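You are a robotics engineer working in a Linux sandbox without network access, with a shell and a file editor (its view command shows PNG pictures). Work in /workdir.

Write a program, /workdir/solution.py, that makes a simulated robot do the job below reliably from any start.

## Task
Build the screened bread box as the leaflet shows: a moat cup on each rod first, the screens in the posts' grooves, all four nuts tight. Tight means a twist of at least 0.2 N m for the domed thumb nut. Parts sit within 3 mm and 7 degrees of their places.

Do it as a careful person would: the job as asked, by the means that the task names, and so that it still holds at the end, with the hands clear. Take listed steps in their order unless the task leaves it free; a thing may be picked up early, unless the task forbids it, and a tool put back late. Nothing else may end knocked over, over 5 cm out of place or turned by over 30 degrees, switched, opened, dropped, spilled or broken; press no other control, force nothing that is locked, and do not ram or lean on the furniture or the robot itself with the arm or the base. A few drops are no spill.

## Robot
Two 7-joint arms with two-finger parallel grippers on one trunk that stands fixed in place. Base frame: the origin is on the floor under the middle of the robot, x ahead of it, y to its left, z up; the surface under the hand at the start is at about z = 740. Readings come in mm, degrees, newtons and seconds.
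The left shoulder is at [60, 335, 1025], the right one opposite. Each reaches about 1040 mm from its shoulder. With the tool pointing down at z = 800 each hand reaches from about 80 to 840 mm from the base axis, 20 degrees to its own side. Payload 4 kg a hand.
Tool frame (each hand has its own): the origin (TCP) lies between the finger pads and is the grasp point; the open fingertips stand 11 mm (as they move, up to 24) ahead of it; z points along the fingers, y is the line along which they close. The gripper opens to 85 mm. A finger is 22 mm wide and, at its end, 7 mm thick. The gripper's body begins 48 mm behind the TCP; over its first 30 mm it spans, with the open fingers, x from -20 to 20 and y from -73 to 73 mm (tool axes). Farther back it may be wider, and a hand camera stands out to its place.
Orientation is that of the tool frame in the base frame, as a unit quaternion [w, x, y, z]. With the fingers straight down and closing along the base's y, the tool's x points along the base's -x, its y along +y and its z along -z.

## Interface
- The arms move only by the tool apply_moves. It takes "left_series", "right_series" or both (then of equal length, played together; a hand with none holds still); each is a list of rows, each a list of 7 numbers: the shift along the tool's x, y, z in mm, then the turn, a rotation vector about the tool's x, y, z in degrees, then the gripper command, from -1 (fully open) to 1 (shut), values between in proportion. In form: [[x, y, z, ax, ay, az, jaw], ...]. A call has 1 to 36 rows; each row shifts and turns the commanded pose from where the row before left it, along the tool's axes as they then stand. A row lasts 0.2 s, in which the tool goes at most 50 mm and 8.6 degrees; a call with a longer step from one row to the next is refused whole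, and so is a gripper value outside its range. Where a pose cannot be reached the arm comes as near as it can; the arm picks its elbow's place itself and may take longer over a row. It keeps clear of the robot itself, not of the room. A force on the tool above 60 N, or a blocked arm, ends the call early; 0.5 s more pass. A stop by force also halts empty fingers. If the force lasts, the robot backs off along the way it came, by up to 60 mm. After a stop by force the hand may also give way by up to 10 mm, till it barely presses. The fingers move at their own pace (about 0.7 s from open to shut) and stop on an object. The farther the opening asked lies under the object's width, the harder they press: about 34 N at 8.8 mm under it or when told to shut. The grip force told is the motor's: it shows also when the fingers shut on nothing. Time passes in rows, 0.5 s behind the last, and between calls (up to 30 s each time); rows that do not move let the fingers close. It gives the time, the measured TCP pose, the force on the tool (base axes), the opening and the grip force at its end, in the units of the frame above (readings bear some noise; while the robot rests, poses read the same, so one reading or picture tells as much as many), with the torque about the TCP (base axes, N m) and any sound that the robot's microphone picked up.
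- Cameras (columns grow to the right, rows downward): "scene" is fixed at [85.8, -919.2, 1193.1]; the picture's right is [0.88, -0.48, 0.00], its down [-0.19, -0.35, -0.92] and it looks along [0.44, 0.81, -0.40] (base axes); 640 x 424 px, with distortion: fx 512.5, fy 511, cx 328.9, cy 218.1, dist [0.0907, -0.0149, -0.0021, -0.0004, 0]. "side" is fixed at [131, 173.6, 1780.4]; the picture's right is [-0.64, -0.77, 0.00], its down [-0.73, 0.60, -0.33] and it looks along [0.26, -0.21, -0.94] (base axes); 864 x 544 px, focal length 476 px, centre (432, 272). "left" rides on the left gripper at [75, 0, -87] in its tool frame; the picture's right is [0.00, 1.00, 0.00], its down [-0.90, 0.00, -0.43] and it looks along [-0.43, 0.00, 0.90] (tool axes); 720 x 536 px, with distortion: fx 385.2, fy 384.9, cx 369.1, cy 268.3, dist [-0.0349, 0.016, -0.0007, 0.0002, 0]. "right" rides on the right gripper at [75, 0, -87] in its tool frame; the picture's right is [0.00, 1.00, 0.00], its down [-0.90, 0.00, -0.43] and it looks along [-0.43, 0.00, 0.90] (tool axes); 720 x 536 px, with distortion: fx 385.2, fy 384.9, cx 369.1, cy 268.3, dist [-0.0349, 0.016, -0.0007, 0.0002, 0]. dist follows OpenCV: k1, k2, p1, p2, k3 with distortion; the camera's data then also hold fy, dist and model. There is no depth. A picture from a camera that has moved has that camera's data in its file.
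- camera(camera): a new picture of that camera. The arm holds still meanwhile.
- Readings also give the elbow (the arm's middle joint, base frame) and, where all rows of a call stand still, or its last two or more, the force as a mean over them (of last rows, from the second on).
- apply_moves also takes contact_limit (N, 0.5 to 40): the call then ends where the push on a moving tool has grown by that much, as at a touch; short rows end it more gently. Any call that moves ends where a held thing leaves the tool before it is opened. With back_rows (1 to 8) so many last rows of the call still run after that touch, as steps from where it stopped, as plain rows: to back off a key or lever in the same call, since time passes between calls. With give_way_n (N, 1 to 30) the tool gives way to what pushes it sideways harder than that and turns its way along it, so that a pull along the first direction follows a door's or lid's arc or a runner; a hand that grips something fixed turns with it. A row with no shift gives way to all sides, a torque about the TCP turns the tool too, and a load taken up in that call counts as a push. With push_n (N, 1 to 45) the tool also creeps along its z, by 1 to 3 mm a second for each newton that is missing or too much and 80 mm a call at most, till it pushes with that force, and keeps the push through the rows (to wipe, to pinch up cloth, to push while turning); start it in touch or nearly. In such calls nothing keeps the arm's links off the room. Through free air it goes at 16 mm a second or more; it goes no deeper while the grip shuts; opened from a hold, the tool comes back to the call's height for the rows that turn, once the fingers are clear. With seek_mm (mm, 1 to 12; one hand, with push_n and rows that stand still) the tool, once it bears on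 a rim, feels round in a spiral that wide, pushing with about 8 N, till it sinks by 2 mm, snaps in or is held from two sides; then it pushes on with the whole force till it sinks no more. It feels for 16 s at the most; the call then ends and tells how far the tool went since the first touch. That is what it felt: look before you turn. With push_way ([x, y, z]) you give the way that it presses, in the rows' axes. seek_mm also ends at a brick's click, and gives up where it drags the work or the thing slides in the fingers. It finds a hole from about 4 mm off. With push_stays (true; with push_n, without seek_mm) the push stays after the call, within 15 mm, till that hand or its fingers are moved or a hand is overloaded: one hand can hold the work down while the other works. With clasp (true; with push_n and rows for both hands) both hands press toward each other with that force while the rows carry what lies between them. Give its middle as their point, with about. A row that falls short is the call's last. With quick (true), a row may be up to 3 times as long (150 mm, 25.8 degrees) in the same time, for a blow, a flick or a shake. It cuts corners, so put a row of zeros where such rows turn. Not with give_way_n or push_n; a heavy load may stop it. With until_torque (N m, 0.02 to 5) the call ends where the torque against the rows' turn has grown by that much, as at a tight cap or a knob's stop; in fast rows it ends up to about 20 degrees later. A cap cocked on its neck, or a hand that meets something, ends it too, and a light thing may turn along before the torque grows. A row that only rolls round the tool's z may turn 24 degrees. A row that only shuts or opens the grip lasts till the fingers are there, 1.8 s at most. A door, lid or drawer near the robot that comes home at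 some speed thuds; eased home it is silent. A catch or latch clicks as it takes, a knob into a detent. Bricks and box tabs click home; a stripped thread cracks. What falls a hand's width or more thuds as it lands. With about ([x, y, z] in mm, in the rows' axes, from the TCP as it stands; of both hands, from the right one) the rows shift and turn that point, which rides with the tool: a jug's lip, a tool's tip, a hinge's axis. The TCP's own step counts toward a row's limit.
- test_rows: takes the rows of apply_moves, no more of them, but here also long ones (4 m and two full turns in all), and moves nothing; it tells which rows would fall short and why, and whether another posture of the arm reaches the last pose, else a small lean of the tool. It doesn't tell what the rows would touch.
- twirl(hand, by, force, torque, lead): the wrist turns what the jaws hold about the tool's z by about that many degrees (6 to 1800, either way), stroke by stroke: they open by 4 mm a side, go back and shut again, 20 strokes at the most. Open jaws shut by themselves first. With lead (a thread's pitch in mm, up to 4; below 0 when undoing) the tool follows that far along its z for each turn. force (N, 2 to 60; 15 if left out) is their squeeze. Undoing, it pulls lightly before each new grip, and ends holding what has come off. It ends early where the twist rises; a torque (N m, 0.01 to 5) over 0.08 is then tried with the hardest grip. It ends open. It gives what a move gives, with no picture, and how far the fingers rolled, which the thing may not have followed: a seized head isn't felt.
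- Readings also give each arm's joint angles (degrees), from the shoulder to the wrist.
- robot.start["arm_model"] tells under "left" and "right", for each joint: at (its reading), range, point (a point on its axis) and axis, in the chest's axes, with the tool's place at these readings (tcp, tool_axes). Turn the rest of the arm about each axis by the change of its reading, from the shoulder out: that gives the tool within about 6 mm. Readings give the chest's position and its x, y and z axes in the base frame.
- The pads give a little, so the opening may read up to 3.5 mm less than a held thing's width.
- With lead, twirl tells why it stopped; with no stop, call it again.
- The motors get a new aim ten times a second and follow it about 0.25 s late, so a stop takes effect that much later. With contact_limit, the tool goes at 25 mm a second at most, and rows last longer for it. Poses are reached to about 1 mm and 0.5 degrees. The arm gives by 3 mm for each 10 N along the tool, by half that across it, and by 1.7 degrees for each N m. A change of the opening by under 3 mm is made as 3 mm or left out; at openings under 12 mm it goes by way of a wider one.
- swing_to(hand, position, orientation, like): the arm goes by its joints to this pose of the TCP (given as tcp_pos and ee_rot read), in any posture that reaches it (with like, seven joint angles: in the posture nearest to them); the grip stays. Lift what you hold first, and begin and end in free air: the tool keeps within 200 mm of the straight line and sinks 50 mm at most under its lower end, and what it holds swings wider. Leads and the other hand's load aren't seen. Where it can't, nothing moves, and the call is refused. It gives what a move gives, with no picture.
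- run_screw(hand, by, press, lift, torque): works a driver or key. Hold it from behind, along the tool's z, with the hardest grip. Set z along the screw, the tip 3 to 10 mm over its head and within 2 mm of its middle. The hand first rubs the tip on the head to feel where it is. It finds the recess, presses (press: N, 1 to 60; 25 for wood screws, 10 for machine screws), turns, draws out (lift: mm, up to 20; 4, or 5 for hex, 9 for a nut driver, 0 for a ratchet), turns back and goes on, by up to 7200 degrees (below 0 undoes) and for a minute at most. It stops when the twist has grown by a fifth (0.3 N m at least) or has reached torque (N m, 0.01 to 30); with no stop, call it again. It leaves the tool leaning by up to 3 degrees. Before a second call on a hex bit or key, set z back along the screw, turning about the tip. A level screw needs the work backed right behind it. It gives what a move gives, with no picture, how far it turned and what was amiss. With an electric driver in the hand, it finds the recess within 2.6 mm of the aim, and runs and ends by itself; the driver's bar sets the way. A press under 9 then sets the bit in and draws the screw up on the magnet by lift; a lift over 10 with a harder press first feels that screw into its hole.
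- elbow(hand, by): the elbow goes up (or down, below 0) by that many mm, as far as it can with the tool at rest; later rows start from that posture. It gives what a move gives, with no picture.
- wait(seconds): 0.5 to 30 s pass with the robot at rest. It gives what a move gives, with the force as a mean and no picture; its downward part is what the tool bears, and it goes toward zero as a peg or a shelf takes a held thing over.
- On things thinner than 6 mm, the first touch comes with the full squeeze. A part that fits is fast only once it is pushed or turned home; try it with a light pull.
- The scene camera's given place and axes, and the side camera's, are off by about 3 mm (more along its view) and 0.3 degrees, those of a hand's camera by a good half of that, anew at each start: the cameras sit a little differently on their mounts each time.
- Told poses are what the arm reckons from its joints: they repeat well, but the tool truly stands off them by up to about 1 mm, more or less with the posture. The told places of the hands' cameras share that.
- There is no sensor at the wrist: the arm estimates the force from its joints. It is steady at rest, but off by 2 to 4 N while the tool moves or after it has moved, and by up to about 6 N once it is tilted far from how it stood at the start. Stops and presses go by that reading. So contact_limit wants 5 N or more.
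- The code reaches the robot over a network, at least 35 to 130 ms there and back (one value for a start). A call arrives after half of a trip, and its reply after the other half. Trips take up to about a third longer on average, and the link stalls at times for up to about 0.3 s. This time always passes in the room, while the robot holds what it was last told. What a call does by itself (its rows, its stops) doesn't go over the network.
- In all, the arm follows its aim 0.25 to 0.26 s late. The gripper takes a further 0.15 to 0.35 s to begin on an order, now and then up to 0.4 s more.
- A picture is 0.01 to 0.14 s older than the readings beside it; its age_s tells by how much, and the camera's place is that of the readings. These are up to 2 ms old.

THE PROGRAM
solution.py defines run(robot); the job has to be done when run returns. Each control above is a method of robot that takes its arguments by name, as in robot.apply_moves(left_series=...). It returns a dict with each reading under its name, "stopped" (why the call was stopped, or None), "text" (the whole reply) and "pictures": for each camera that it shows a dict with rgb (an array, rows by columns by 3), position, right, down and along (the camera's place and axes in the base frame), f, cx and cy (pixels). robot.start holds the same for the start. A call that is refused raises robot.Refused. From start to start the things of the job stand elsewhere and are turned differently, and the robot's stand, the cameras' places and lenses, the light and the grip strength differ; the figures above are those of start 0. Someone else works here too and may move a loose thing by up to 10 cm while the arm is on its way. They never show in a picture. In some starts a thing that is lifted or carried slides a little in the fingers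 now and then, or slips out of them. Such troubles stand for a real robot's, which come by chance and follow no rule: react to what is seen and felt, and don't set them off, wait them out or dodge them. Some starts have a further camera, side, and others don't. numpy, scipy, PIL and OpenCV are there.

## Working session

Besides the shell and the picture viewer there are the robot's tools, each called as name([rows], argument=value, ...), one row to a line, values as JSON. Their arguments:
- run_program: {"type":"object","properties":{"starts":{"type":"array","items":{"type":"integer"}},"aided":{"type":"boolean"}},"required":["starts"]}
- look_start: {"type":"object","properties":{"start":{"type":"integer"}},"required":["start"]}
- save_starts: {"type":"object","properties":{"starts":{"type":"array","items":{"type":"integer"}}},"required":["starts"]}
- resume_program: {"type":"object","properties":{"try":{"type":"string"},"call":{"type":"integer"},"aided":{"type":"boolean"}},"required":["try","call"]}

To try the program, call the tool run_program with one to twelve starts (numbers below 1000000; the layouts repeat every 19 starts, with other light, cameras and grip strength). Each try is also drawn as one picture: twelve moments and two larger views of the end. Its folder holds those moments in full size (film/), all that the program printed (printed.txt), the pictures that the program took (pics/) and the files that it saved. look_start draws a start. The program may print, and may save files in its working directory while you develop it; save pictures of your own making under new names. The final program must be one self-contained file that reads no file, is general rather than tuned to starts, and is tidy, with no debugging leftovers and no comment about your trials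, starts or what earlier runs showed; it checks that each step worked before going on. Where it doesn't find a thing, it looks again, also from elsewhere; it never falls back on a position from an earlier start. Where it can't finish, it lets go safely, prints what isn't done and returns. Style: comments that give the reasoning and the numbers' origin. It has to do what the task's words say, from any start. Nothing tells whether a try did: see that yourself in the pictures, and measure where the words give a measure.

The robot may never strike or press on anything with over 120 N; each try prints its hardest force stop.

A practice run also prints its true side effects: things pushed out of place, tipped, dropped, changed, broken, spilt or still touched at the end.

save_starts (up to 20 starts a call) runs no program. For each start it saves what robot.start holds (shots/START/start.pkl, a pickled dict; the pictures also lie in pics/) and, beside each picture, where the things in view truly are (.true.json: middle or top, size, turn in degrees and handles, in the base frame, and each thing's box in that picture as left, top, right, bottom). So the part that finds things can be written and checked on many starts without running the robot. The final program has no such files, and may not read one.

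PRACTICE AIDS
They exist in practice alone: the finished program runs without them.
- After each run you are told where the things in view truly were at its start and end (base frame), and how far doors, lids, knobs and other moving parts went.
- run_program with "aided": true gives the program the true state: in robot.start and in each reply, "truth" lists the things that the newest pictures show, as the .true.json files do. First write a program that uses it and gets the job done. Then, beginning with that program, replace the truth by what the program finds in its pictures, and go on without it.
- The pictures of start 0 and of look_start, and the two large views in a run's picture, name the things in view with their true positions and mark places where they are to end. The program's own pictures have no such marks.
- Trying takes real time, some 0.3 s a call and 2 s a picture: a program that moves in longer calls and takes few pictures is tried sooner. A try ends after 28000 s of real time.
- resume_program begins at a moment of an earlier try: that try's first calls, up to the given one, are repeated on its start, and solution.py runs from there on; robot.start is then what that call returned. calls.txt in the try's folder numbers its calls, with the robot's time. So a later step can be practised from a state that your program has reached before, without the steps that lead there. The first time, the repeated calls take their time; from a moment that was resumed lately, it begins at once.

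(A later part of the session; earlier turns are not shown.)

```bash
cd /workdir; cat src/d_sight.py src/e_steps.py
```

```text
# ------------------------------------------------------------------ measuring in pictures

# Range of hue (degrees), range of saturation and least value, wide enough for the cameras' casts.
COLOURS = {'wood': ((8, 29), (0.22, 1), 0.1), 'pine': ((28, 41), (0.3, 0.62), 0.5),
           'brass': ((30, 70), (0.4, 1), 0.1), 'teal': ((172, 210), (0.2, 1), 0.05),
           'card': ((10, 72), (0, 0.25), 0.3), 'table': ((50, 145), (0.07, 0.3), 0.3)}
TABLE_TINT = np.array([0.89, 1, 0.86])     # red, green and blue of the table top, mean of many cameras


def coloured(rgb, colour):
    hue, saturation, value = cv2.split(cv2.cvtColor(rgb, cv2.COLOR_RGB2HSV))
    (low, high), (pale, deep), dark = COLOURS[colour]
    return (hue > low) & (hue < high) & (saturation >= pale) & (saturation <= deep) & (value > dark)


def spread_of(shifts, turns, pivot=np.eye(4)):
    """By how much a pose may be off: the standard deviations of shifts along the axes of a pivot
    frame and of turns about them. Each column is one such motion, in the pose's own frame."""
    axes, lever = pivot[:3, :3], np.cross(np.eye(3), pivot[:3, 3])
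    motions = np.block([[axes, np.radians(lever @ axes)], [np.zeros((3, 3)), axes]])
    return motions * np.r_[np.broadcast_to(shifts, 3), np.broadcast_to(turns, 3)]


def sliding(shape, mm, degrees):
    """The spread of a thing on a level support. A cup's turn cannot be seen."""
    return spread_of((mm, mm, 0.3), (0.1, 0.1, degrees if shape.period else 0.01))


class Link:
    """A pose relative to the link before it in a chain, with where it is expected and its spread."""

    def __init__(self, pose, spread):
        self.pose, self.expected, self.spread = pose, pose, spread


def chained(links):
    """The pose of each link of a chain in the base frame."""
    return list(itertools.accumulate((link.pose for link in links), np.matmul))


class Thing:
    """A thing that lies on the table, sits on another thing, or is held by an arm."""

    def __init__(self, shape, pose, spread, carrier=None):
        self.shape, self.link, self.carrier = shape, Link(pose, spread), carrier

    def links(self, shot=None):
        if self.carrier is None:
            return [self.link]
        held_then = shot is not None and self.carrier in shot.tools
        return [shot.tools[self.carrier] if held_then else self.carrier.link, self.link]

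    @property
    def pose(self):
        return chained(self.links())[-1]

    def boxes(self, shot=None):
        return placed(chained(self.links(shot))[-1], self.shape.boxes)


class Shot:
    """A hand camera's picture, with the arms as they stood."""

    def __init__(self, picture, arm):
        self.focal = np.array([picture['f'], picture['fy']])
        self.centre, self.distortion = np.array([picture['cx'], picture['cy']]), picture['dist']
        self.tools = {each: each.link for each in (arm, arm.other)}
        self.links = [arm.link, arm.mount]
        self.arms = np.concatenate([placed(arm.link.pose, hand_boxes(arm.width)[:-len(BODY)]), arm.other.boxes()])
        self.rgb = picture['rgb']
        # The lens blurs light, not pixel values: only with the gamma undone do edges lie true.
        self.light = cv2.GaussianBlur((self.rgb.astype(np.float32) / 255) ** 2.2, (0, 0), 0.6)

    @property
    def pose(self):
        return chained(self.links)[-1]

    def project(self, points):
        """Pixels of points, and whether they lie in the picture."""
        local = moved(inv(self.pose), points)
        xy = np.clip(local[..., :2] / np.maximum(local[..., 2:], 1), -2, 2)
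        k1, k2, p1, p2, k3 = self.distortion
        r2 = (xy ** 2).sum(-1, keepdims=True)
        xy = xy * (1 + r2 * (k1 + r2 * (k2 + r2 * k3)) + 2 * xy @ [[p2], [p1]]) + r2 * [p2, p1]
        pixels = xy * self.focal + self.centre
        inside = (pixels > 3) & (pixels < np.array(self.rgb.shape[1::-1]) - 4)
        return pixels, inside.all(-1) & (local[..., 2] > 20)

    def colour_at(self, colour, points):
        """For a grid of points: whether the picture has the colour there, and whether it shows them."""
        rgb = cv2.GaussianBlur(self.rgb, (3, 3), 0).astype(np.float32) / 255
        table = rgb[coloured(rgb, 'table')][::20]
        if len(table) > 1000:        # the table top serves to take out the camera's colour cast
            rgb *= TABLE_TINT / np.median(table / table[:, 1:2], 0)
        mask = coloured(rgb, colour)
        pixels, inside = self.project(points)
        coarse = points[::6, ::6]
        free = ~hidden(self.pose[:3, 3], coarse.reshape(-1, 3), self.arms).reshape(coarse.shape[:2])
        shown = inside & free.repeat(6, 0).repeat(6, 1)[:len(points), :points.shape[1]]
        return sample(mask.astype(np.float32), pixels) * shown, shown


def sample(image, pixels):
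    return cv2.remap(image, pixels.astype(np.float32), None, cv2.INTER_LINEAR, borderMode=cv2.BORDER_REPLICATE)


class Sighting:
    """The edges of one thing that should show in one shot, and for each of their samples the
    strongest edges that the picture has within reach (pixels) across it."""

    def __init__(self, thing, shot, screening, reach):
        links, camera = thing.links(shot), shot.pose
        pose, eye = chained(links)[-1], camera[:3, 3]
        edges = placed(pose, thing.shape.edges)
        facing = (edges[:, 2:4] @ (eye - edges[:, 0])[..., None])[..., 0] > 0
        keep = np.where(edges[:, 4, 0] > 0, facing[:, 0] != facing[:, 1], facing.any(1))
        keep[keep] = shot.project(edges[keep, 0])[1]
        keep[keep] = ~hidden(eye, edges[keep, 0], screening)
        points, ways = edges[keep, 0], edges[keep, 1]
        self.thing, self.shot, self.index, self.count = thing, shot, np.flatnonzero(keep), len(points)
        if not self.count:
            return
        self.pixels = shot.project(points)[0]
        run = shot.project(points + ways)[0] - self.pixels
        along = unit(run)
        self.across = along[:, ::-1] * (1, -1)
        # Samples that crowd within 4 pixels, or lie on an inner crease, count for less.
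        self.share = np.minimum(np.linalg.norm(run, axis=1) * 0.7, 1) * np.where(facing[keep].all(1), 0.5, 1)
        self.offsets, self.strengths = self.peaks(along, reach)

        # How each sample moves across its edge (pixels) with each link of the two chains.
        slope = np.column_stack([((shot.project(points + 0.1 * axis)[0] - self.pixels) * self.across).sum(1)
                                 for axis in (X, Y, Z)]) * 10
        self.slopes = {}
        for sign, chain in (1, links), (-1, shot.links):
            for link, at in zip(chain, chained(chain)):
                block = np.hstack([slope @ at[:3, :3], np.radians(np.cross(points - at[:3, 3], slope)) @ at[:3, :3]])
                self.slopes[link] = self.slopes.get(link, 0) + sign * block

    def peaks(self, along, reach):
        ticks = np.arange(-reach - 1, reach + 1.1, 0.5)
        line = self.pixels[:, None] + ticks[:, None] * self.across[:, None]
        strips = [sample(self.shot.light, line + side * along[:, None]) for side in (-1.5, 0, 1.5)]
        mean = sum(strips) / 3
        rise = np.linalg.norm(mean[:, 2:] - mean[:, :-2], axis=2)
        slant = np.linalg.norm(strips[2] - strips[0], axis=2)[:, 2:-2] / 3
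        left, middle, right = rise[:, :-2], rise[:, 1:-1], rise[:, 2:]
        power = np.where((middle > left) & (middle >= right), np.maximum(middle - 1.5 * slant, 0), 0)
        where = ticks[2:-2] + 0.25 * (left - right) / np.minimum(left - 2 * middle + right, -1e-6)
        power *= 9 * (mean[:, 2:-2].mean(2) + 0.003) ** -0.75       # so that edges in shade count alike
        best = np.argsort(-power, axis=1)[:, :2 + int(reach) // 2]
        power = np.take_along_axis(power, best, 1)
        return np.take_along_axis(where, best, 1), power ** 2 / (power ** 2 + 1)   # grain gives about 0.25

    def pull(self, moves, blur):
        """For samples moved by so many pixels: how well each sits on an edge, and where that is."""
        weights = self.strengths * np.exp(-0.5 * ((self.offsets - moves[..., None]) / blur) ** 2)
        return weights.max(-1), (weights * self.offsets).sum(-1) / (weights.sum(-1) + 1e-9)


def sightings(things, shots, others, reach):
    found = []
    for shot in shots:
        screening = np.concatenate([shot.arms, solid({*things, *others}, shot)])
        found += [Sighting(thing, shot, screening, reach) for thing in things]
    return [each for each in found if each.count > 3]


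def agreement(seen):
    """The share of the edges in view that the pictures bear out."""
    total = sum(each.share.sum() for each in seen)
    return sum(each.share @ each.pull(np.zeros(1), 1.0)[0] for each in seen) / (total + 3)


def evidence(seen, thing=None):
    """How many edge samples, of all or of one thing, are borne out beyond chance. A few don't count."""
    return sum(each.share @ (each.pull(np.zeros(1), 1.0)[0] - each.thing.shape.chance)
               for each in seen if thing in (None, each.thing)) - 3


def top_evidence(seen):
    """The same for the top outline alone, which shows a post's grooves far better than its sides do."""
    return sum(each.share * each.thing.shape.edges[each.index, 4, 1] @ (each.pull(np.zeros(1), 1.0)[0] - 0.4)
               for each in seen)


def step_link(link, change):
    link.pose = link.pose @ nudged(np.eye(4), change)


def search(link, things, shots, others, spread):
    """Moves a link to where the things' edges match best, within about spread."""
    seen = sightings(things, shots, others, 18)
    if not seen:
        return
    slopes = [each.slopes[link] @ spread for each in seen]
    tries = np.random.default_rng(0).normal(size=(300, 6)) * np.linspace(0, 1.3, 300)[:, None]
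    for blur, kept in (2.5, 40), (2.0, 20), (1.5, 20), (1.2, 10), (1.0, 10), (0.8, 1):
        normal, pull, score = np.eye(6), 0, -0.5 * (tries ** 2).sum(1)
        for each, slope in zip(seen, slopes):
            match, target = each.pull(tries @ slope.T, blur)
            weight = each.share * match / (match + 0.1)
            normal = normal + (weight[:, None] * slope.T) @ slope
            pull, score = pull + (weight * target) @ slope, score + match @ each.share
        tries = np.linalg.solve(normal, pull[..., None])[np.argsort(-score)[:kept], :, 0]
    step_link(link, spread @ tries[0])


def relocate(link, things, shots, others, spread):
    """A search from where the link was last seen and from where it is expected. As long as the
    match is poor, it starts again from farther off."""
    jumps = np.random.default_rng(0).normal(size=(14, 6)) @ spread.T
    starts = [link.pose] + [link.expected] * int(np.linalg.norm(difference(link.pose, link.expected)) > 2)
    results = []
    for link.pose in starts + [link.pose @ nudged(np.eye(4), jump * min(k / 3, 2.5)) for k, jump in enumerate(jumps, 1)]:
        search(link, things, shots, others, spread)
        seen = sightings(things, shots, others, 3)
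        results.append((evidence(seen), link.pose, agreement(seen)))
        if len(results) >= len(starts) and max(result[2] for result in results) > 0.45:
            break
    link.pose = max(results, key=lambda result: result[0])[1]


def fit(things, shots, others=(), blurs=(1.5, 1.0, 0.7)):
    """Adjusts things, tools and camera mounts together so that the things' edges fall on the
    pictures' edges, each within its spread. Returns the sightings as they then are."""
    for blur in blurs:
        seen = sightings(things, shots, others, 2 + 2 * blur)
        links = list(dict.fromkeys(link for each in seen for link in each.slopes))
        if not links:
            return seen
        columns = [np.concatenate([6 * links.index(link) + np.arange(6) for link in each.slopes]) for each in seen]
        slopes = [np.hstack(list(each.slopes.values())) for each in seen]
        stiffness = block_diag(*(inv(link.spread @ link.spread.T) for link in links))
        back = np.concatenate([difference(inv(link.pose) @ link.expected, np.eye(4)) for link in links])
        change = np.zeros(len(back))
        for _ in range(4):
            normal, pull = stiffness.copy(), stiffness @ back
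            for each, slope, column in zip(seen, slopes, columns):
                match, target = each.pull(slope @ change[column], blur)
                weight = each.share * match / (match + 0.1)     # a sample is good to about a pixel
                normal[np.ix_(column, column)] += (weight * slope.T) @ slope
                pull[column] += (weight * target) @ slope
            change = np.linalg.solve(normal, pull)
        for link, part in zip(links, change.reshape(-1, 6)):
            step_link(link, part)
    return sightings(things, shots, others, 3)


# ------------------------------------------------------------------ finding things

def colour_map(colour, z, shots, middle, reach, step):
    """A level grid, and the share of the shots that have the colour at each of its points.
    The shots agree only on what truly lies at that height."""
    xs, ys = (np.arange(m - r, m + r, step) for m, r in zip(middle, np.broadcast_to(reach, 2)))
    grid = np.stack(np.meshgrid(xs, ys, [z], indexing='ij'), -1)[:, :, 0]
    votes, views = np.sum([shot.colour_at(colour, grid) for shot in shots], 0, dtype=np.float32)
    return grid, votes / (views + 0.5)


def spot(shape, foot, shots, middle, reach, count):
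    """The likeliest rough poses of an upright thing, by its patch of colour, with their scores."""
    colour, length, width, height = shape.patch
    step, band = (3, 12) if width > 30 else (1.5, 5)
    grid, shares = colour_map(colour, foot + height, shots, middle, np.add(reach, length), step)

    def outside(x, y, yaw):
        c, s = np.cos(np.radians(yaw)), np.sin(np.radians(yaw))
        square = np.maximum(abs(c * x + s * y) - length, abs(c * y - s * x) - width)
        return np.hypot(x, y) - length if shape.round else square

    half = int((1.5 * length + band) / step)
    x, y = np.mgrid[-half:half + 1, -half:half + 1] * step
    best, yaws = np.full((2, *shares.shape), -1, np.float32)
    for yaw in [0] if shape.round else np.arange(0, 90 if length == width else 180, min(100 / length, 10)):
        out = outside(x, y, yaw)
        inner, outer = (out < 0) & (out > -2 * band), (out > 0) & (out < band)
        score = cv2.filter2D(shares, -1, inner / inner.sum() - outer / outer.sum(), borderType=cv2.BORDER_CONSTANT)
        yaws[score > best], best = yaw, np.maximum(best, score)
    found = []
    while len(found) < count and best.max() > 0.15:
        peak = np.unravel_index(best.argmax(), best.shape)
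        found.append((upright(grid[peak] - height * Z, yaws[peak]), best[peak]))
        best[outside(*(grid - grid[peak])[..., :2].transpose(2, 0, 1), yaws[peak]) < 6] = -1
    return found


def settle(thing, mm):
    """Expects a thing to stand level where it was last seen, give or take so many mm."""
    link = thing.link
    link.expected = upright((*link.pose[:2, 3], link.expected[2, 3]), yaw_of(link.pose))
    link.spread = sliding(thing.shape, mm, 50 * mm / thing.shape.patch[1])


def find(shape, foot, shots, others, middle, reach, count=1):
    """Up to count things of a shape that stand at the height foot, away from the others."""
    _, length, width, _ = shape.patch
    rough, ranked = spread_of((max(2.5, length / 12), 2.5, 0.1), (0.01, 0.01, min(100 / length, 8))), []
    for pose, colour in spot(shape, foot, shots, middle, reach, 2 * count + 12) if count else []:
        for extra in range(0, shape.period or 1, 90 if length == width else 180):
            thing = Thing(shape, pose @ turn(Z, extra), rough)
            if clearance(thing.boxes()[None], solid(others))[0] < -4:
                break
            search(thing.link, [thing], shots, others, rough)
            found = evidence(sightings([thing], shots, others, 3))
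            if found < 0:
                break
            ranked.append((colour * found, thing))
    found = []
    for _, thing in sorted(ranked, key=lambda entry: -entry[0]):
        if len(found) < count and clearance(thing.boxes()[None], solid(found))[0] > -2:
            settle(thing, 5)
            found.append(thing)
    return found


def find_grooves(post, shots, others):
    """Gives a post that stands free the quarter turn that its top shows."""
    start, ranked = post.link.pose, []
    for quarter in range(4):
        post.link.pose = start @ turn(Z, 90 * quarter)
        search(post.link, [post], shots, others, sliding(POST, 2, 6))
        ranked.append((top_evidence(sightings([post], shots, others, 3)), post.link.pose))
    post.link.pose = max(ranked, key=lambda entry: entry[0])[1]


def solid(things, shot=None):
    return np.concatenate([np.empty((0, 5, 3))] + [thing.boxes(shot) for thing in things])


def stands(shots, plinth):
    """Boxes for the two card stands behind the work, from where their bases begin. The taller
    one is 265 mm high and its top edge hangs 28 mm behind the front of its base."""
    x, y = plinth.pose[:2, 3]
    grid, shares = colour_map('card', TABLE + 3, shots, (x + 260, y), (170, 400), 5)
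    bases = cv2.morphologyEx((shares > 0.45).astype(np.uint8), cv2.MORPH_OPEN, np.ones((3, 9), np.uint8))
    fronts = np.where(bases, grid[..., 0], np.inf).min(0).reshape(8, -1).min(1)
    # The outer strips go on beyond the table, where the room's floor has the colour of card.
    fronts[[0, -1]] = fronts[[1, -2]]
    fronts = np.minimum(fronts, np.median(fronts) + 20)
    return np.reshape([box((front + 15, front + 300), (y - 400 + 100 * k, y - 300 + 100 * k), (TABLE, TABLE + 275))
                       for k, front in enumerate(fronts) if np.isfinite(front)], (-1, 5, 3))


# ------------------------------------------------------------------ the leaflet's steps

OVER_RODS = TABLE + ROD_TIP + 20     # parts are carried with their underside at this height
HIGH = OVER_RODS + 35                # and from this TCP height on the fingers are as high


class Grip:
    """A way to hold a part. take and leave are lists of (tool pose in the part's frame, opening):
    take leads from the pose for the close look to the shut fingers, and leave frees them from
    the part on its seat. The part is carried in the pose hold, and it is width thick there."""

    def __init__(self, hold, width, take, leave, cost=0.0):
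        self.hold, self.width, self.take, self.leave, self.cost = hold, width, take, leave, cost


def pinch(hold, width, opening, rise, cost=0.0, up_later=Z):
    """A grip from above: straight down onto the part, and straight up off it."""
    return Grip(hold, width, [(shift(z=rise) @ hold, opening), (hold, opening), (hold, SHUT)],
                [(hold, opening), (shift(*rise * up_later) @ hold, opening)], cost)


def at_edge(edge, side, height, tilt, gap, depth):
    """A tool pose for a board's edge, with one finger over it and one under it. The lower pad
    passes the edge at height, slopes down by tilt and reaches depth beyond the edge.
    edge is a frame on the lower edge whose x points into the board."""
    pad = edge @ shift(z=height) @ turn(Y, tilt)
    return pad @ frame((depth - fingertip(gap), 0, gap / 2), side * Y, X)


def board_grips(shape, thickness, leave):
    """A board lies on a riser only 22 mm high, and the hand is 146 mm across its fingers. So the
    hand comes in sloping by 30 degrees, and levels out as it raises the edge and shuts.
    The rows are height, tilt, opening and depth."""
    take = [(60, 30, 36, -25), (-2, 30, 36, -15), (-2, 30, 36, 20), (12, 25, thickness + 19, 26),
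            (24, 19, thickness + 13, 26), (35, 12, thickness + 7, 26), (35, 12, SHUT, 26), (70, 0, SHUT, 26)]
    grips = []
    for bearing, side, aside in itertools.product(range(0, shape.period, 90), (1, -1), (0, 33, -33)):
        edge = turn(Z, bearing) @ shift(-(85 if bearing % 180 else 105), aside)
        routes = [[(at_edge(edge, side, height, tilt, max(opening, thickness), depth), opening)
                   for height, tilt, opening, depth in rows] for rows in (take, leave)]
        grips.append(Grip(at_edge(edge, side, 0, 0, thickness, 22), thickness, *routes, abs(aside) / 4))
    return grips


class Step:
    """Parts of one shape: the height they wait at, their seats on the plinth, the height over
    the table where they meet the rods or grooves, how far short of the seat they are let go,
    and from how steeply above the free hand may watch that."""

    def __init__(self, shape, foot, seats, grips, entry=ROD_TIP, short=0.0, elevations=(25, 40, 55)):
        self.shape, self.foot, self.seats, self.grips = shape, TABLE + foot, seats, grips
        self.entry, self.short, self.elevations = entry - seats[0][2, 3], short, elevations


def on_rods(height, yaws=(0, 0, 0, 0)):
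    return [upright((*rod, height), yaw) for rod, yaw in zip(RODS, yaws)]


# The stack over the table: plinth 16, cup 32, floor 8, post 105, roof 8.
CUP_SEAT, FLOOR_SEAT, POST_SEAT, ROOF_SEAT, NUT_SEAT = np.cumsum([PLINTH_TOP, 32, 8, 105, 8])

# A rod comes up through the cup by 133 mm, so the hand leans out of its way and takes the hub
# with the corner of its fingertips.
CUPS = Step(CUP, 0, on_rods(CUP_SEAT), [pinch(shift(z=19) @ downward(0, 39) @ shift(-11, 0, -24), 16, 30, 45)])
# Level, the hand would reach the table before the floor board its seat: it slopes and opens, and
# the board sinks down the rods on the lower finger.
FLOOR_GRIPS = board_grips(FLOOR, 12.7, [(34, 0, 20, 22), (22, 11, 20, 22), (13, 17, 26, 22), (5, 23, 31, 22),
                                        (-4, 29, 36, 22), (-4, 29, 36, -20), (60, 29, 36, -50)])
FLOORS = Step(FLOOR, 22, [shift(z=FLOOR_SEAT)], FLOOR_GRIPS, short=38, elevations=(45, 55))
POSTS = Step(POST, 0, on_rods(POST_SEAT, (180, 90, 0, -90)),
             [pinch(shift(z=97) @ downward(yaw, lean), 22, 36, 55, abs(lean) / 10)
              for yaw in (0, 90, 180, 270) for lean in (0, 15, 30, -15)])
SCREEN_GRIPS = [pinch(shift(z=104) @ downward(0, lean), 6, 20, 50, abs(lean) / 8) for lean in (0, 20, -20, -45)]
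LONG_SCREENS = Step(LONG_SCREEN, 6, [shift(0, y, POST_SEAT) for y in (70, -70)], SCREEN_GRIPS, ROOF_SEAT)
SHORT_SCREENS = Step(SHORT_SCREEN, 6, [upright((x, 0, POST_SEAT), 90) for x in (90, -90)], SCREEN_GRIPS, ROOF_SEAT)
# The lower finger is in the way for the roof's last 12 mm; it slides down the rods by itself.
ROOF_GRIPS = board_grips(ROOF, 8, [(9, 0, 16, 22), (9, 0, 16, -25), (70, 0, 16, -35)])
ROOFS = Step(ROOF, 22, [shift(z=ROOF_SEAT)], ROOF_GRIPS, short=12, elevations=(45, 55))
# A nut slides onto its rod till it is 6 mm over the roof. The pads meet it 9 mm from their ends.
NUTS = Step(NUT, 0, on_rods(NUT_SEAT),
            [pinch(shift(z=11 + abs(lean) / 9) @ downward(0, lean) @ shift(z=-15), 26, 38, 50, abs(lean) / 8)
             for lean in (0, 15, -15, 30, -30)], short=6)
LEAFLET = CUPS, FLOORS, POSTS, LONG_SCREENS, SHORT_SCREENS, ROOFS, NUTS
BOARDS, SCREENS = (FLOORS, ROOFS), (LONG_SCREENS, SHORT_SCREENS)

# For setting a part down on a free spot of the table: the grips, and how it is to stand there.
# A fallen post is taken near one end with the hand leaning by 45 degrees; leaning the other way,
# the hand then stands it up on its other end.
SET_ASIDE = {CUP: ([pinch(shift(z=43) @ downward(0), 16, 30, 45)], np.eye(4)),
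             NUT: (NUTS.grips, np.eye(4)), POST: (POSTS.grips, np.eye(4)),
             FALLEN_POST: ([pinch(shift(-32, 0, 11) @ downward(180, -45) @ shift(z=-22), 22, 40, 55, up_later=-X)],
                           shift(-11, 0, 52.5) @ turn(Y, 90))}
```

```bash
cd /workdir; cat src/f_plan.py; cat rec.py; cat mock.py; cat why.py
```

```text
# ------------------------------------------------------------------ planning

def raised(pose, z):
    return at_height(pose, max(pose[2, 3], z))


def along(poses, mm, degrees):
    return [poses[0]] + [pose for a, b in zip(poses, poses[1:]) for pose in steps(a, b, mm, degrees)]


# A route is a list of (tool pose, opening). These are the routes for a grip and a pose of its part.

def taking(grip, pose):
    route = [(pose @ tool, opening) for tool, opening in grip.take]
    return [(raised(route[0][0], HIGH), route[0][1]), *route, (raised(pose, OVER_RODS) @ grip.hold, SHUT)]


def leaving(grip, pose):
    route = [(pose @ tool, opening) for tool, opening in grip.leave]
    return [*route, (raised(route[-1][0], HIGH), route[-1][1])]


def placing(grip, pose, short=0.0):
    return [(over @ grip.hold, grip.width) for over in (raised(pose, OVER_RODS), shift(z=short) @ pose)] \
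        + leaving(grip, pose)


def giving(grip, pose):
    return [(pose @ grip.hold, 36), (pose @ grip.hold @ shift(z=-60), 36)]


def receiving(grip, pose):
    return giving(grip, pose)[::-1]


def carrying(start, end, long_way):
    """Poses from start to end at the height of the higher one, turning the short way round or the long."""
    first, last = raised(start, end[2, 3]), raised(end, start[2, 3])
    change = difference(last, first)
    if long_way:
        change[3:] -= 360 * unit(change[3:])
    return [start] + [nudged(first, change * k / 6) for k in range(7)] + [end]


def room(route, obstacles):
    """The least gap of the hand along a route. The fingers have to work close to things, so 5 mm
    are added to theirs, and the table (the first obstacle) is left out."""
    least = np.inf
    for (a, _), (b, opening) in zip(route, route[1:]):
        boxes = placed(along([a, b], 20, 15), hand_boxes(opening))
        least = min(least, clearance(boxes[:, :4], obstacles[1:], 20).min() + 5,
                    clearance(boxes[:, 4:], obstacles, 20).min())
    return least


def strain(arm, poses):
    """A quick guess at how awkward poses are: by how far the wrist, 310 mm behind the TCP, is out
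    of its easy range from the shoulder or over on the other arm's side, and by how far the hand
    points back at the shoulder."""
    poses = np.array(poses)
    wrist = poses[:, :3, 3] - 310 * poses[:, :3, 2]
    reach, across = wrist - arm.chain.points[1], np.maximum(30 - arm.side * wrist[:, 1], 0)
    distance = np.linalg.norm(reach, axis=1)
    backward = -(unit(reach) * poses[:, :3, 2]).sum(1)
    return (np.maximum(abs(distance - 540) - 130, 0) / 6 + across / 25 + np.maximum(backward - 0.3, 0) * 30).max()


def swing_room(arm, start, end, obstacles):
    joints = np.linspace(start, end, int(abs(end - start).max() / 6) + 2)
    hand = placed(arm.chain.forward(joints)[0], hand_boxes(arm.opening))
    return min(clearance(hand, obstacles).min(), clearance(arm.chain.links(joints), obstacles).min())


def posture_for(arm, poses, obstacles):
    """The posture at the first pose, open to a swing from home, from which the arm gets through
    all the poses best, and the degrees that it then has to spare."""
    joints = arm.chain.postures(poses[0])
    if len(joints):
        trace, ease = arm.chain.follow(joints, along(poses, 40, 8))
        for k in np.argsort(-np.minimum(ease, 30) + abs(joints - arm.joints).max(1) / 40)[:5]:
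            if ease[k] > 0 and clearance(arm.chain.links(trace[::2, k]), obstacles).min() > 10 \
                    and swing_room(arm, HOME, joints[k], obstacles) > 10:
                return joints[k], ease[k]
    return None, -np.inf


# A part's way has one leg, or several where it is handed over. An end of a leg has the hand's
# route, the part's pose, and the obstacles. spin is the share of that pose which only tells
# apart turns that look alike.
End = collections.namedtuple('End', 'route pose obstacles spin part seat cost', defaults=(np.eye(4), None, None, 0))
Leg = collections.namedtuple('Leg', 'arm grip origin goal long_way joints worth')


def plan_leg(arms, grips, origins, goals, doubts):
    """The best leg from one of the origins to one of the goals, or None. doubts counts the
    troubles that each arm has had with each grip."""
    def options(grip, ends):
        for end in ends:
            route = end.route(grip, end.pose)
            poses = [pose for pose, _ in route]
            costs = {arm: strain(arm, poses) for arm in arms}
            gap = room(route, end.obstacles) if min(costs.values()) < 25 else 0
            if gap > 2:
                yield end, poses, {arm: cost + end.cost + 10 - min(gap, 15) / 1.5 for arm, cost in costs.items()}

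    ranked = []
    for grip in grips:
        takes = list(options(grip, origins))
        places = takes and list(options(grip, goals))
        for (origin, take, take_cost), (goal, place, place_cost) in itertools.product(takes, places):
            angle = np.degrees(np.arccos(np.clip((np.sum(take[-1][:3, :3] * place[0][:3, :3]) - 1) / 2, -1, 1)))
            for arm, long_way in itertools.product(arms, {False, angle > 110 and tilt_of(goal.pose) < 1}):
                cost = grip.cost + 5 * doubts[arm, grip] + take_cost[arm] + place_cost[arm]
                ranked.append((cost + abs(360 * long_way - angle) / 40, (arm, grip, origin, goal, long_way), take, place))
    ranked.sort(key=lambda entry: entry[0])

    known = {}

    def reachable(arm, poses):
        if (arm, id(poses)) not in known:
            joints = arm.chain.postures(poses[0])
            known[arm, id(poses)] = clearance(placed(poses, BODY), arm.other.parked).min() > 0 \
                and len(joints) and arm.chain.follow(joints, along(poses, 40, 8))[1].max() > 3
        return known[arm, id(poses)]

    best, tries = None, collections.Counter()
    for cost, choice, take, place in ranked:
        arm, grip, origin, goal, long_way = choice
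        keys = (arm, id(take)), (arm, id(place))
        if best and 5 - cost < best.worth or tries.total() > 400:
            break
        # Few tries with each take and each place leave time for quite other ways.
        if max(tries[key] for key in keys) >= 3 or not (reachable(arm, take) and reachable(arm, place)):
            continue
        tries.update(keys)
        carry, load = carrying(take[-1], place[0], long_way), origin.part.shape.boxes
        gaps = clearance(placed(along(carry, 30, 10) @ inv(grip.hold), load), goal.obstacles)
        if room([(pose, grip.width) for pose in carry], goal.obstacles) < 8 or gaps.min() < min(8, *gaps[[0, -1]]) - 1:
            continue
        around = np.concatenate([origin.obstacles, placed(origin.pose, load), arm.other.parked])
        joints, ease = posture_for(arm, take + carry + place, around)
        worth = min(ease, 15) / 3 - cost
        if ease > 3 and (best is None or worth > best.worth):
            best = Leg(*choice, joints, worth)
    return best


def station(yaw):
    """Where a board is handed over: above all else, and far enough out for the two wrists, which
    are nearer to the shoulders when the hands meet at a right angle than when they face each other."""
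    return upright((760 if yaw % 90 else 600, 0, 1140), yaw)


def after_giving(leg):
    """The origins for the other hand, which takes the part over at the end of a leg."""
    arm, grip, part = leg.arm, leg.grip, leg.origin.part
    take, hold = [pose for pose, _ in leg.origin.route(grip, leg.origin.pose)], leg.goal.pose @ grip.hold
    trace, _ = arm.chain.follow(leg.joints[None], along(take + carrying(take[-1], hold, leg.long_way), 40, 8))
    obstacles = np.concatenate([leg.goal.obstacles, placed(hold, hand_boxes(36)), arm.chain.links(trace[-1])[0]])
    return [End(receiving, leg.goal.pose @ spin, obstacles, spin, part) for spin in part.shape.spins]


def plan_way(arms, step, origins, goals, doubts):
    """The fewest legs that bring a part to a seat, or None. A level hand cannot turn a board by
    a quarter, so a board may pass from hand to hand, once or twice."""
    stations = [[End(giving, station(yaw) @ spin, goals[0].obstacles) for spin in step.shape.spins]
                for yaw in range(0, step.shape.period, 45) if step in BOARDS]
    fronts = [([], [arm], origins) for arm in arms] if stations else [([], arms, origins)]
    for handovers in range(3):
        ways = [legs + [plan_leg(hands, step.grips, ends, goals, doubts)] for legs, hands, ends in fronts]
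        ways = [legs for legs in ways if legs[-1]]
        if ways or handovers == 2:
            return max(ways, key=lambda legs: sum(leg.worth for leg in legs), default=None)
        onward = [(legs, plan_leg(hands, step.grips, ends, meeting, doubts))
                  for legs, hands, ends in fronts for meeting in stations]
        fronts = [(legs + [leg], [leg.arm.other], after_giving(leg)) for legs, leg in onward if leg]


def stroking(nut_pose, grip, sweep):
    """The hand's poses in one stroke that turns a nut clockwise. They keep the height of a nut
    2 mm over its seat, and the pads are long enough for all the others."""
    return [at_height(nut_pose, TABLE + NUT_SEAT + 2) @ turn(Z, -angle) @ grip.hold for angle in range(0, sweep + 1, 6)]


def plan_strokes(arms, nut, obstacles, doubts):
    """The arm and its posture, and the grip, spin and sweep for tightening a nut. A stroke turns
    the nut's star by whole points, so that the pads always meet it alike."""
    ranked = []
    for grip, spin, sweep in itertools.product(NUTS.grips, NUT.spins, (108, 72)):
        poses = stroking(upright(nut.pose[:3, 3], yaw_of(nut.pose)) @ spin, grip, sweep)[::3]
        poses = [raised(poses[0], HIGH + 10), *poses, *poses[::-1]]
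        gap = room([(pose, 38) for pose in poses], obstacles)
        ranked += [(grip.cost * 2 + 5 * doubts[arm, grip] + strain(arm, poses) - min(gap, 15) / 1.5 - sweep / 12,
                    poses, arm, (grip, spin, sweep)) for arm in arms if gap > 3]
    found = []
    for cost, poses, arm, stroke in sorted(ranked, key=lambda entry: entry[0])[:80]:
        joints, ease = posture_for(arm, poses, np.concatenate([obstacles, arm.other.parked]))
        if ease > 4 and clearance(placed(poses, BODY), arm.other.parked).min() > 0:
            found.append((min(ease, 20) / 2 - cost, (arm, joints, *stroke)))
        if len(found) == 8:
            break
    if not found:
        raise Trouble('no hand finds room to turn a nut')
    return max(found, key=lambda entry: entry[0])[1]


def viewpoint(helper, points, blind, elevations, screening, obstacles):
    """A posture from which the helper's camera sees the points well, and sees them across the
    directions blind, along which other views tell little."""
    middle, ranked = points.mean(0), []
    size = np.linalg.norm(points - middle, axis=1).max()
    for bearing, elevation, extra in itertools.product(range(0, 360, 15), elevations, (0, 70)):
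        # The camera looks 25.5 degrees off the tool. The points go 10 degrees off the picture's
        # middle, away from the fingers.
        tool = downward(bearing, 90 - elevation - 15.5)
        sight = turn(Z, bearing)[:3, :3] @ (np.cos(np.radians(elevation)), 0, -np.sin(np.radians(elevation)))
        eye = middle - sight * (190 + size + extra)
        tool = shift(*eye) @ tool @ shift(*-CAMERA[:3, 3])
        cost = strain(helper, [tool])
        if cost < 16 and clearance(placed([tool], hand_boxes(FULL_OPENING)), obstacles)[0] > 30:
            shown = 1 - hidden(eye, points, screening).mean()
            ranked.append((shown * np.prod(1 - (blind @ sight) ** 2) - extra / 500 - cost / 50, tool))
    for _, tool in sorted(ranked, key=lambda entry: -entry[0])[:25]:
        joints, _ = posture_for(helper, [tool], obstacles)
        if joints is not None:
            return joints
    return None

# ---- development recorder (not part of the final program) ----
import pickle as _pk, time as _tm, traceback as _tb
np.set_printoptions(suppress=True,linewidth=200,precision=2)
_KIND={'bread box plinth':PLINTH,'rimmed floor board':FLOOR,'green roof board':ROOF,'moat cup':CUP,'grooved post':POST,'long fly screen':LONG_SCREEN,'short fly screen':SHORT_SCREEN,'domed thumb nut':NUT}
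_R=None; _NOTES=[]; _SNAP=[]
class _Rec:
    def __init__(s,r):
        s._r=r; s.start=r.start; s.Refused=r.Refused; s.log=[('start',{},s._slim(r.start))]; s.clock=0; s.npic=0
    def _slim(s,d):
        d=dict(d); d['pictures']={c:{k:v for k,v in p.items() if k!='rgb'} for c,p in d.get('pictures',{}).items()}; return d
    def __getattr__(s,n):
        f=getattr(s._r,n)
        def g(*a,**k):
            try: r=f(*a,**k)
            except s.Refused as e:
                s.log.append((n,k,{'refused':str(e)})); note('refused',n=n,why=str(e)[:100]); raise
            s.log.append((n,k,s._slim(r))); s.clock=r.get('clock',s.clock); s.npic+=n=='camera'
            if r.get('stopped') and 'as much as was asked' not in r['stopped']: note('STOP',why=r['stopped'][:150])
            return r
        return g
def _true(shots_n,thing):
    best=None
    for n,k,r in _R.log[-shots_n:]:
        for t in r.get('truth',[]):
            if _KIND.get(t['name']) is (POST if thing.shape is FALLEN_POST else thing.shape):
                d=np.array(t['centre'])-moved(thing.pose,np.array([0,0,thing.shape.height/2]))
                if best is None or np.linalg.norm(d)<np.linalg.norm(best[0]): best=d,t
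    return best
def note(tag,job=None,shots=(),part=None,**k):
    txt=' '.join(f'{a}={b}' for a,b in k.items()).replace('np.float64','').replace('np.float32','')
    if part is not None:
        txt+=f' at={part.pose[:3,3].round(1)} tilt={tilt_of(part.pose):.1f}'
        t,p=_true(len(shots),part),_true(len(shots),job.plinth)
        if t: txt+=f' true-est={t[0][:2].round(1)} foot={t[1]["foot_top_z"][0]}'
        if p: txt+=f' plinth={p[0][:2].round(1)}'
    elif tag=='survey':
        txt+=' '.join(f"{t.shape.name[:5]}({t.pose[0,3]:.0f},{t.pose[1,3]:.0f},{yaw_of(t.pose):.0f})" for t in job.things)
    if job is not None:
        _SNAP.append(dict(tag=tag,call=len(_R.log)-1,pic=_R.npic,part=job.things.index(part) if part in job.things else None,
            things=[(t.shape.name,t.pose,getattr(t.carrier,'name',t.carrier and 'plinth')) for t in job.things],fixtures=dict(job.fixtures),expected=[t.link.expected for t in job.things],
            cams=[s.pose for s in shots],mounts=[a.mount.pose for a in job.arms],tools=[a.link.pose for a in job.arms]))
    _NOTES.append(f'{len(_R.log)-1:4d} p{_R.npic} t{_R.clock:.0f} c{_tm.process_time():.0f} {tag} {txt}')
_run=run
def run(robot):
    global _R
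    _R=r=_Rec(robot)
    try: _run(r)
    except Exception: _NOTES.append(_tb.format_exc()); print(_tb.format_exc()[-300:])
    finally:
        _pk.dump(r.log,open('log.pkl','wb')); _pk.dump(_SNAP,open('snap.pkl','wb')); open('notes.txt','w').write('\n'.join(_NOTES)+'\n')
"""kinematic mock: perfect vision, no contacts; reports planning failures, joint limits and near misses"""
import dev
from dev import *
VERB=os.environ.get('V')
W={**pickle.load(open('w1.pkl','rb')),**pickle.load(open('w2.pkl','rb'))}
if os.path.exists('w3.pkl'): W.update(pickle.load(open('w3.pkl','rb')))
def load_world(job,n):
    T,F=W[n]; job.things=[Thing(SH[k],p,sliding(SH[k],1,1)) for k,p in T]; job.plinth=job.things[0]; job.fixtures=dict(F)
class Mock:
    class Refused(Exception): pass
    def __init__(s,n):
        from lib_dev import start
        s.start=start(n%19); s.st=dict(s.start); s.time=0; s.job=None; s.warn=[]; s.what=''; s.part=None
        s.A={k:Arm(None,k,s.st) for k in('left','right')}; s.cmd={k:a.pose for k,a in s.A.items()}
        for k,a in s.A.items(): s.set(k,a.joints); s.cmd[k]=a.pose
        s.start=dict(s.st); s.n=0
    def set(s,k,q):
        P=s.A[k].chain.forward(q[None])[0][0]; x,y,z,w=Rotation.from_matrix(P[:3,:3]).as_quat()
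        s.st.update({k+'_joint angles':q.tolist(),k+'_tcp_pos':P[:3,3].tolist(),k+'_ee_rot':[w,x,y,z]})
    def reply(s,stopped=None): return dict(s.st,stopped=stopped)
    def check(s,k,Q,kind):
        j=s.job
        if j is None or j.plinth is None: return
        a=[a for a in j.arms if a.name==k][0]; Q=np.array(Q); P=a.chain.forward(Q)[0]
        ob=np.concatenate([*j.fixtures.values(),solid(t for t in j.things if t.carrier is not a and (t is not s.part or kind=='swing'))])
        H=placed(P,hand_boxes(s.st[k+'_width']))
        g=min(clearance(H[:,4:],ob).min(),clearance(a.chain.links(Q),ob).min())
        o=min(clearance(H,a.other.boxes()).min(),clearance(a.chain.links(Q),a.other.boxes()).min())
        e=a.chain.ease(Q).min()
        if g<(8 if kind=='swing' else 1.5) or o<10 or e<2: s.warn.append(f'[{s.what} {k[0]} {kind} gap{g:.0f} arm{o:.0f} ease{e:.0f}]')
    def apply_moves(s,**kw):
        k='left' if 'left_series' in kw else 'right'; rows=kw[k+'_series']; a=s.A[k]; q=a.joints[None]; Q=[]
        assert 0<len(rows)<=36
        for r in rows:
            assert np.linalg.norm(r[:3])<=50 and np.linalg.norm(r[3:6])<=8.6 and abs(r[6])<=1,r
            s.cmd[k]=s.cmd[k]@nudged(np.eye(4),np.array(r[:6]))
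            for _ in range(4): q,m=a.chain.toward(q,s.cmd[k]); q=np.clip(q,*a.chain.range.T)
            Q.append(q[0]); s.time+=max(.2,np.linalg.norm(r[:3])/25*('contact_limit' in kw))
        w=(1-rows[-1][6])*42.5
        s.st[k+'_width']=max(w,s.thick) if w<1 else w
        s.set(k,q[0]); s.time+=.7; s.check(k,Q,'move')
        if 'until_torque' in kw:
            s.n+=1
            if s.n%20==0: return s.reply('torque line')
        return s.reply()
    def swing_to(s,hand,position,orientation,like):
        q0=s.A[hand].joints; s.check(hand,np.linspace(q0,like,30),'swing')
        s.set(hand,np.array(like)); s.cmd[hand]=s.A[hand].pose; s.time+=7; return s.reply()
def play_(n):
    r=Mock(n); job=Job(r); r.job=job; r.thick=0; out=[]; t0=time.process_time()
    def note(tag,*a,**k):
        if VERB: print(tag,k)
        if tag=='way':
            r.what=f"{k['what'][:5]}{k.get('seat','')}"; out.append(f"{r.what}:{k['arm'][0]}{k.get('worth',k.get('grip'))}")
        if tag=='no viewpoint': out.append('(blind)')
    dev.note=note
    def survey():
        job.look_around()
        if job.plinth is None: load_world(job,n)
        return True
    job.survey=survey; job.check_loose=lambda *a:True
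    def measure(part,eyes,**k):
        r.time+=.3*len(eyes); return True
    job.measure=measure
    for a in job.arms: a.look=lambda:None
    take=job.take
    def take_(leg,*a): r.thick=leg.grip.width; r.part=leg.origin.part; return take(leg,*a)
    job.take=take_
    tighten=job.tighten
    def tighten_(k): r.part=job.seated[NUTS][k]; r.thick=25; tighten(k)
    job.tighten=tighten_
    job.draw_in(); job.free_hands(); job.survey()
    for _ in range(20):
        try: job.build(); break
        except Trouble as t:
            out.append(f'!!{t}'); todo=[s for s in LEAFLET if len(job.seated[s])<len(s.seats)]
            if todo:
                step=todo[0]; parts=[p for p in job.things if p.shape is step.shape and p not in job.seated[step].values()]
                seat=[k for k in range(len(step.seats)) if k not in job.seated[step]][0]
                p=parts[0] if parts else Thing(step.shape,np.eye(4),np.eye(6))
                out.append(str(p.pose[:2,3].round()))
                p.carrier=job.plinth; p.link=Link(step.seats[seat],np.eye(6)); job.seated[step][seat]=p
            else: job.tight.add([k for k in (0,2,1,3) if k not in job.tight][0])
            for a in job.arms: r.set(a.name,HOME); r.cmd[a.name]=r.A[a.name].pose; a.state.update(r.st); a.aim=a.pose; a.link=Link(a.pose,TOOL_SPREAD)
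    job.free_hands()
    short=[o for o in out if not o.startswith(('cup','post','long','short','nut')) or 'None' in o] if not os.environ.get('A') else out
    print(n,f't={r.time:.0f} cpu={time.process_time()-t0:.0f}',*short,*dict.fromkeys(r.warn),flush=True)
if __name__=='__main__':
    for n in map(int,sys.argv[1:]): play_(n)
"""why.py step layouts: explains the planner's options for one step with the earlier steps built"""
from mock import *
def setup(n,step):
    r=Mock(n)
    for k in r.A: r.set(k,HOME)
    r.start=dict(r.st); job=Job(r); load_world(job,n)
    for st in LEAFLET[:LEAFLET.index(step)]:
        for k,(p,seat) in enumerate(zip(job.loose(st.shape),st.seats)): p.carrier=job.plinth; p.link=Link(seat,np.eye(6)); job.seated[st][k]=p
    return job
def explain(arms,grips,ends,tag,G=-3):
    for gi,grip in enumerate(grips):
        for end in ends:
            route=end.route(grip,end.pose); ob=end.obstacles
            P=[p for p,_ in route]; gap=room(route,ob); out=[]
            for arm in arms:
                st=strain(arm,P)
                if st>40: out.append('-'); continue
                J=arm.chain.postures(P[0]); e=arm.chain.follow(J,along(P,40,8))[1].max() if len(J) else -99
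                j,e2=posture_for(arm,P,np.concatenate([ob,arm.other.parked]))
                out.append(f"{arm.name[0]}:s{st:.0f} e{e:.0f}/{e2:.0f} p{clearance(placed(P,BODY),arm.other.parked).min():.0f}")
            if gap>G and set(out)!={'-'}:
                k=int(np.argmin([room(route,np.array([ob[0],b])) for b in ob[1:]]))+1
                H=end.pose@grip.hold
                print('  ',tag,f'g{gi} {end.pose[:2,3].round()} yaw{yaw_of(end.pose):.0f} dir{np.degrees(np.arctan2(H[1,2],H[0,2])):.0f} cam{H[:2,0].round(1)} gap {gap:.0f}',*out,ob[k][0].round() if gap<5 else '')
if __name__=='__main__':
  step=getattr(dev,sys.argv[1]); G=float(os.environ.get('G',-3)); sel=eval(os.environ.get('GR','slice(None)'))
  for n in map(int,sys.argv[2:]):
    job=setup(n,step); parts=job.loose(step.shape); print('layout',n,job.plinth.pose[:2,3],round(yaw_of(job.plinth.pose)))
    ob=job.obstacles(parts[0])
    explain(job.arms,step.grips[sel],job.origins(parts,job.obstacles),'take',G)
    explain(job.arms,step.grips[sel],[End(functools.partial(placing,short=step.short),job.plinth.pose@s@spin,ob) for s in step.seats for spin in step.shape.spins],'place',G)
    if os.environ.get('ST'): explain(job.arms,step.grips[sel],[End(giving,station(y),ob) for y in range(0,360,45)],'give',G)
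```

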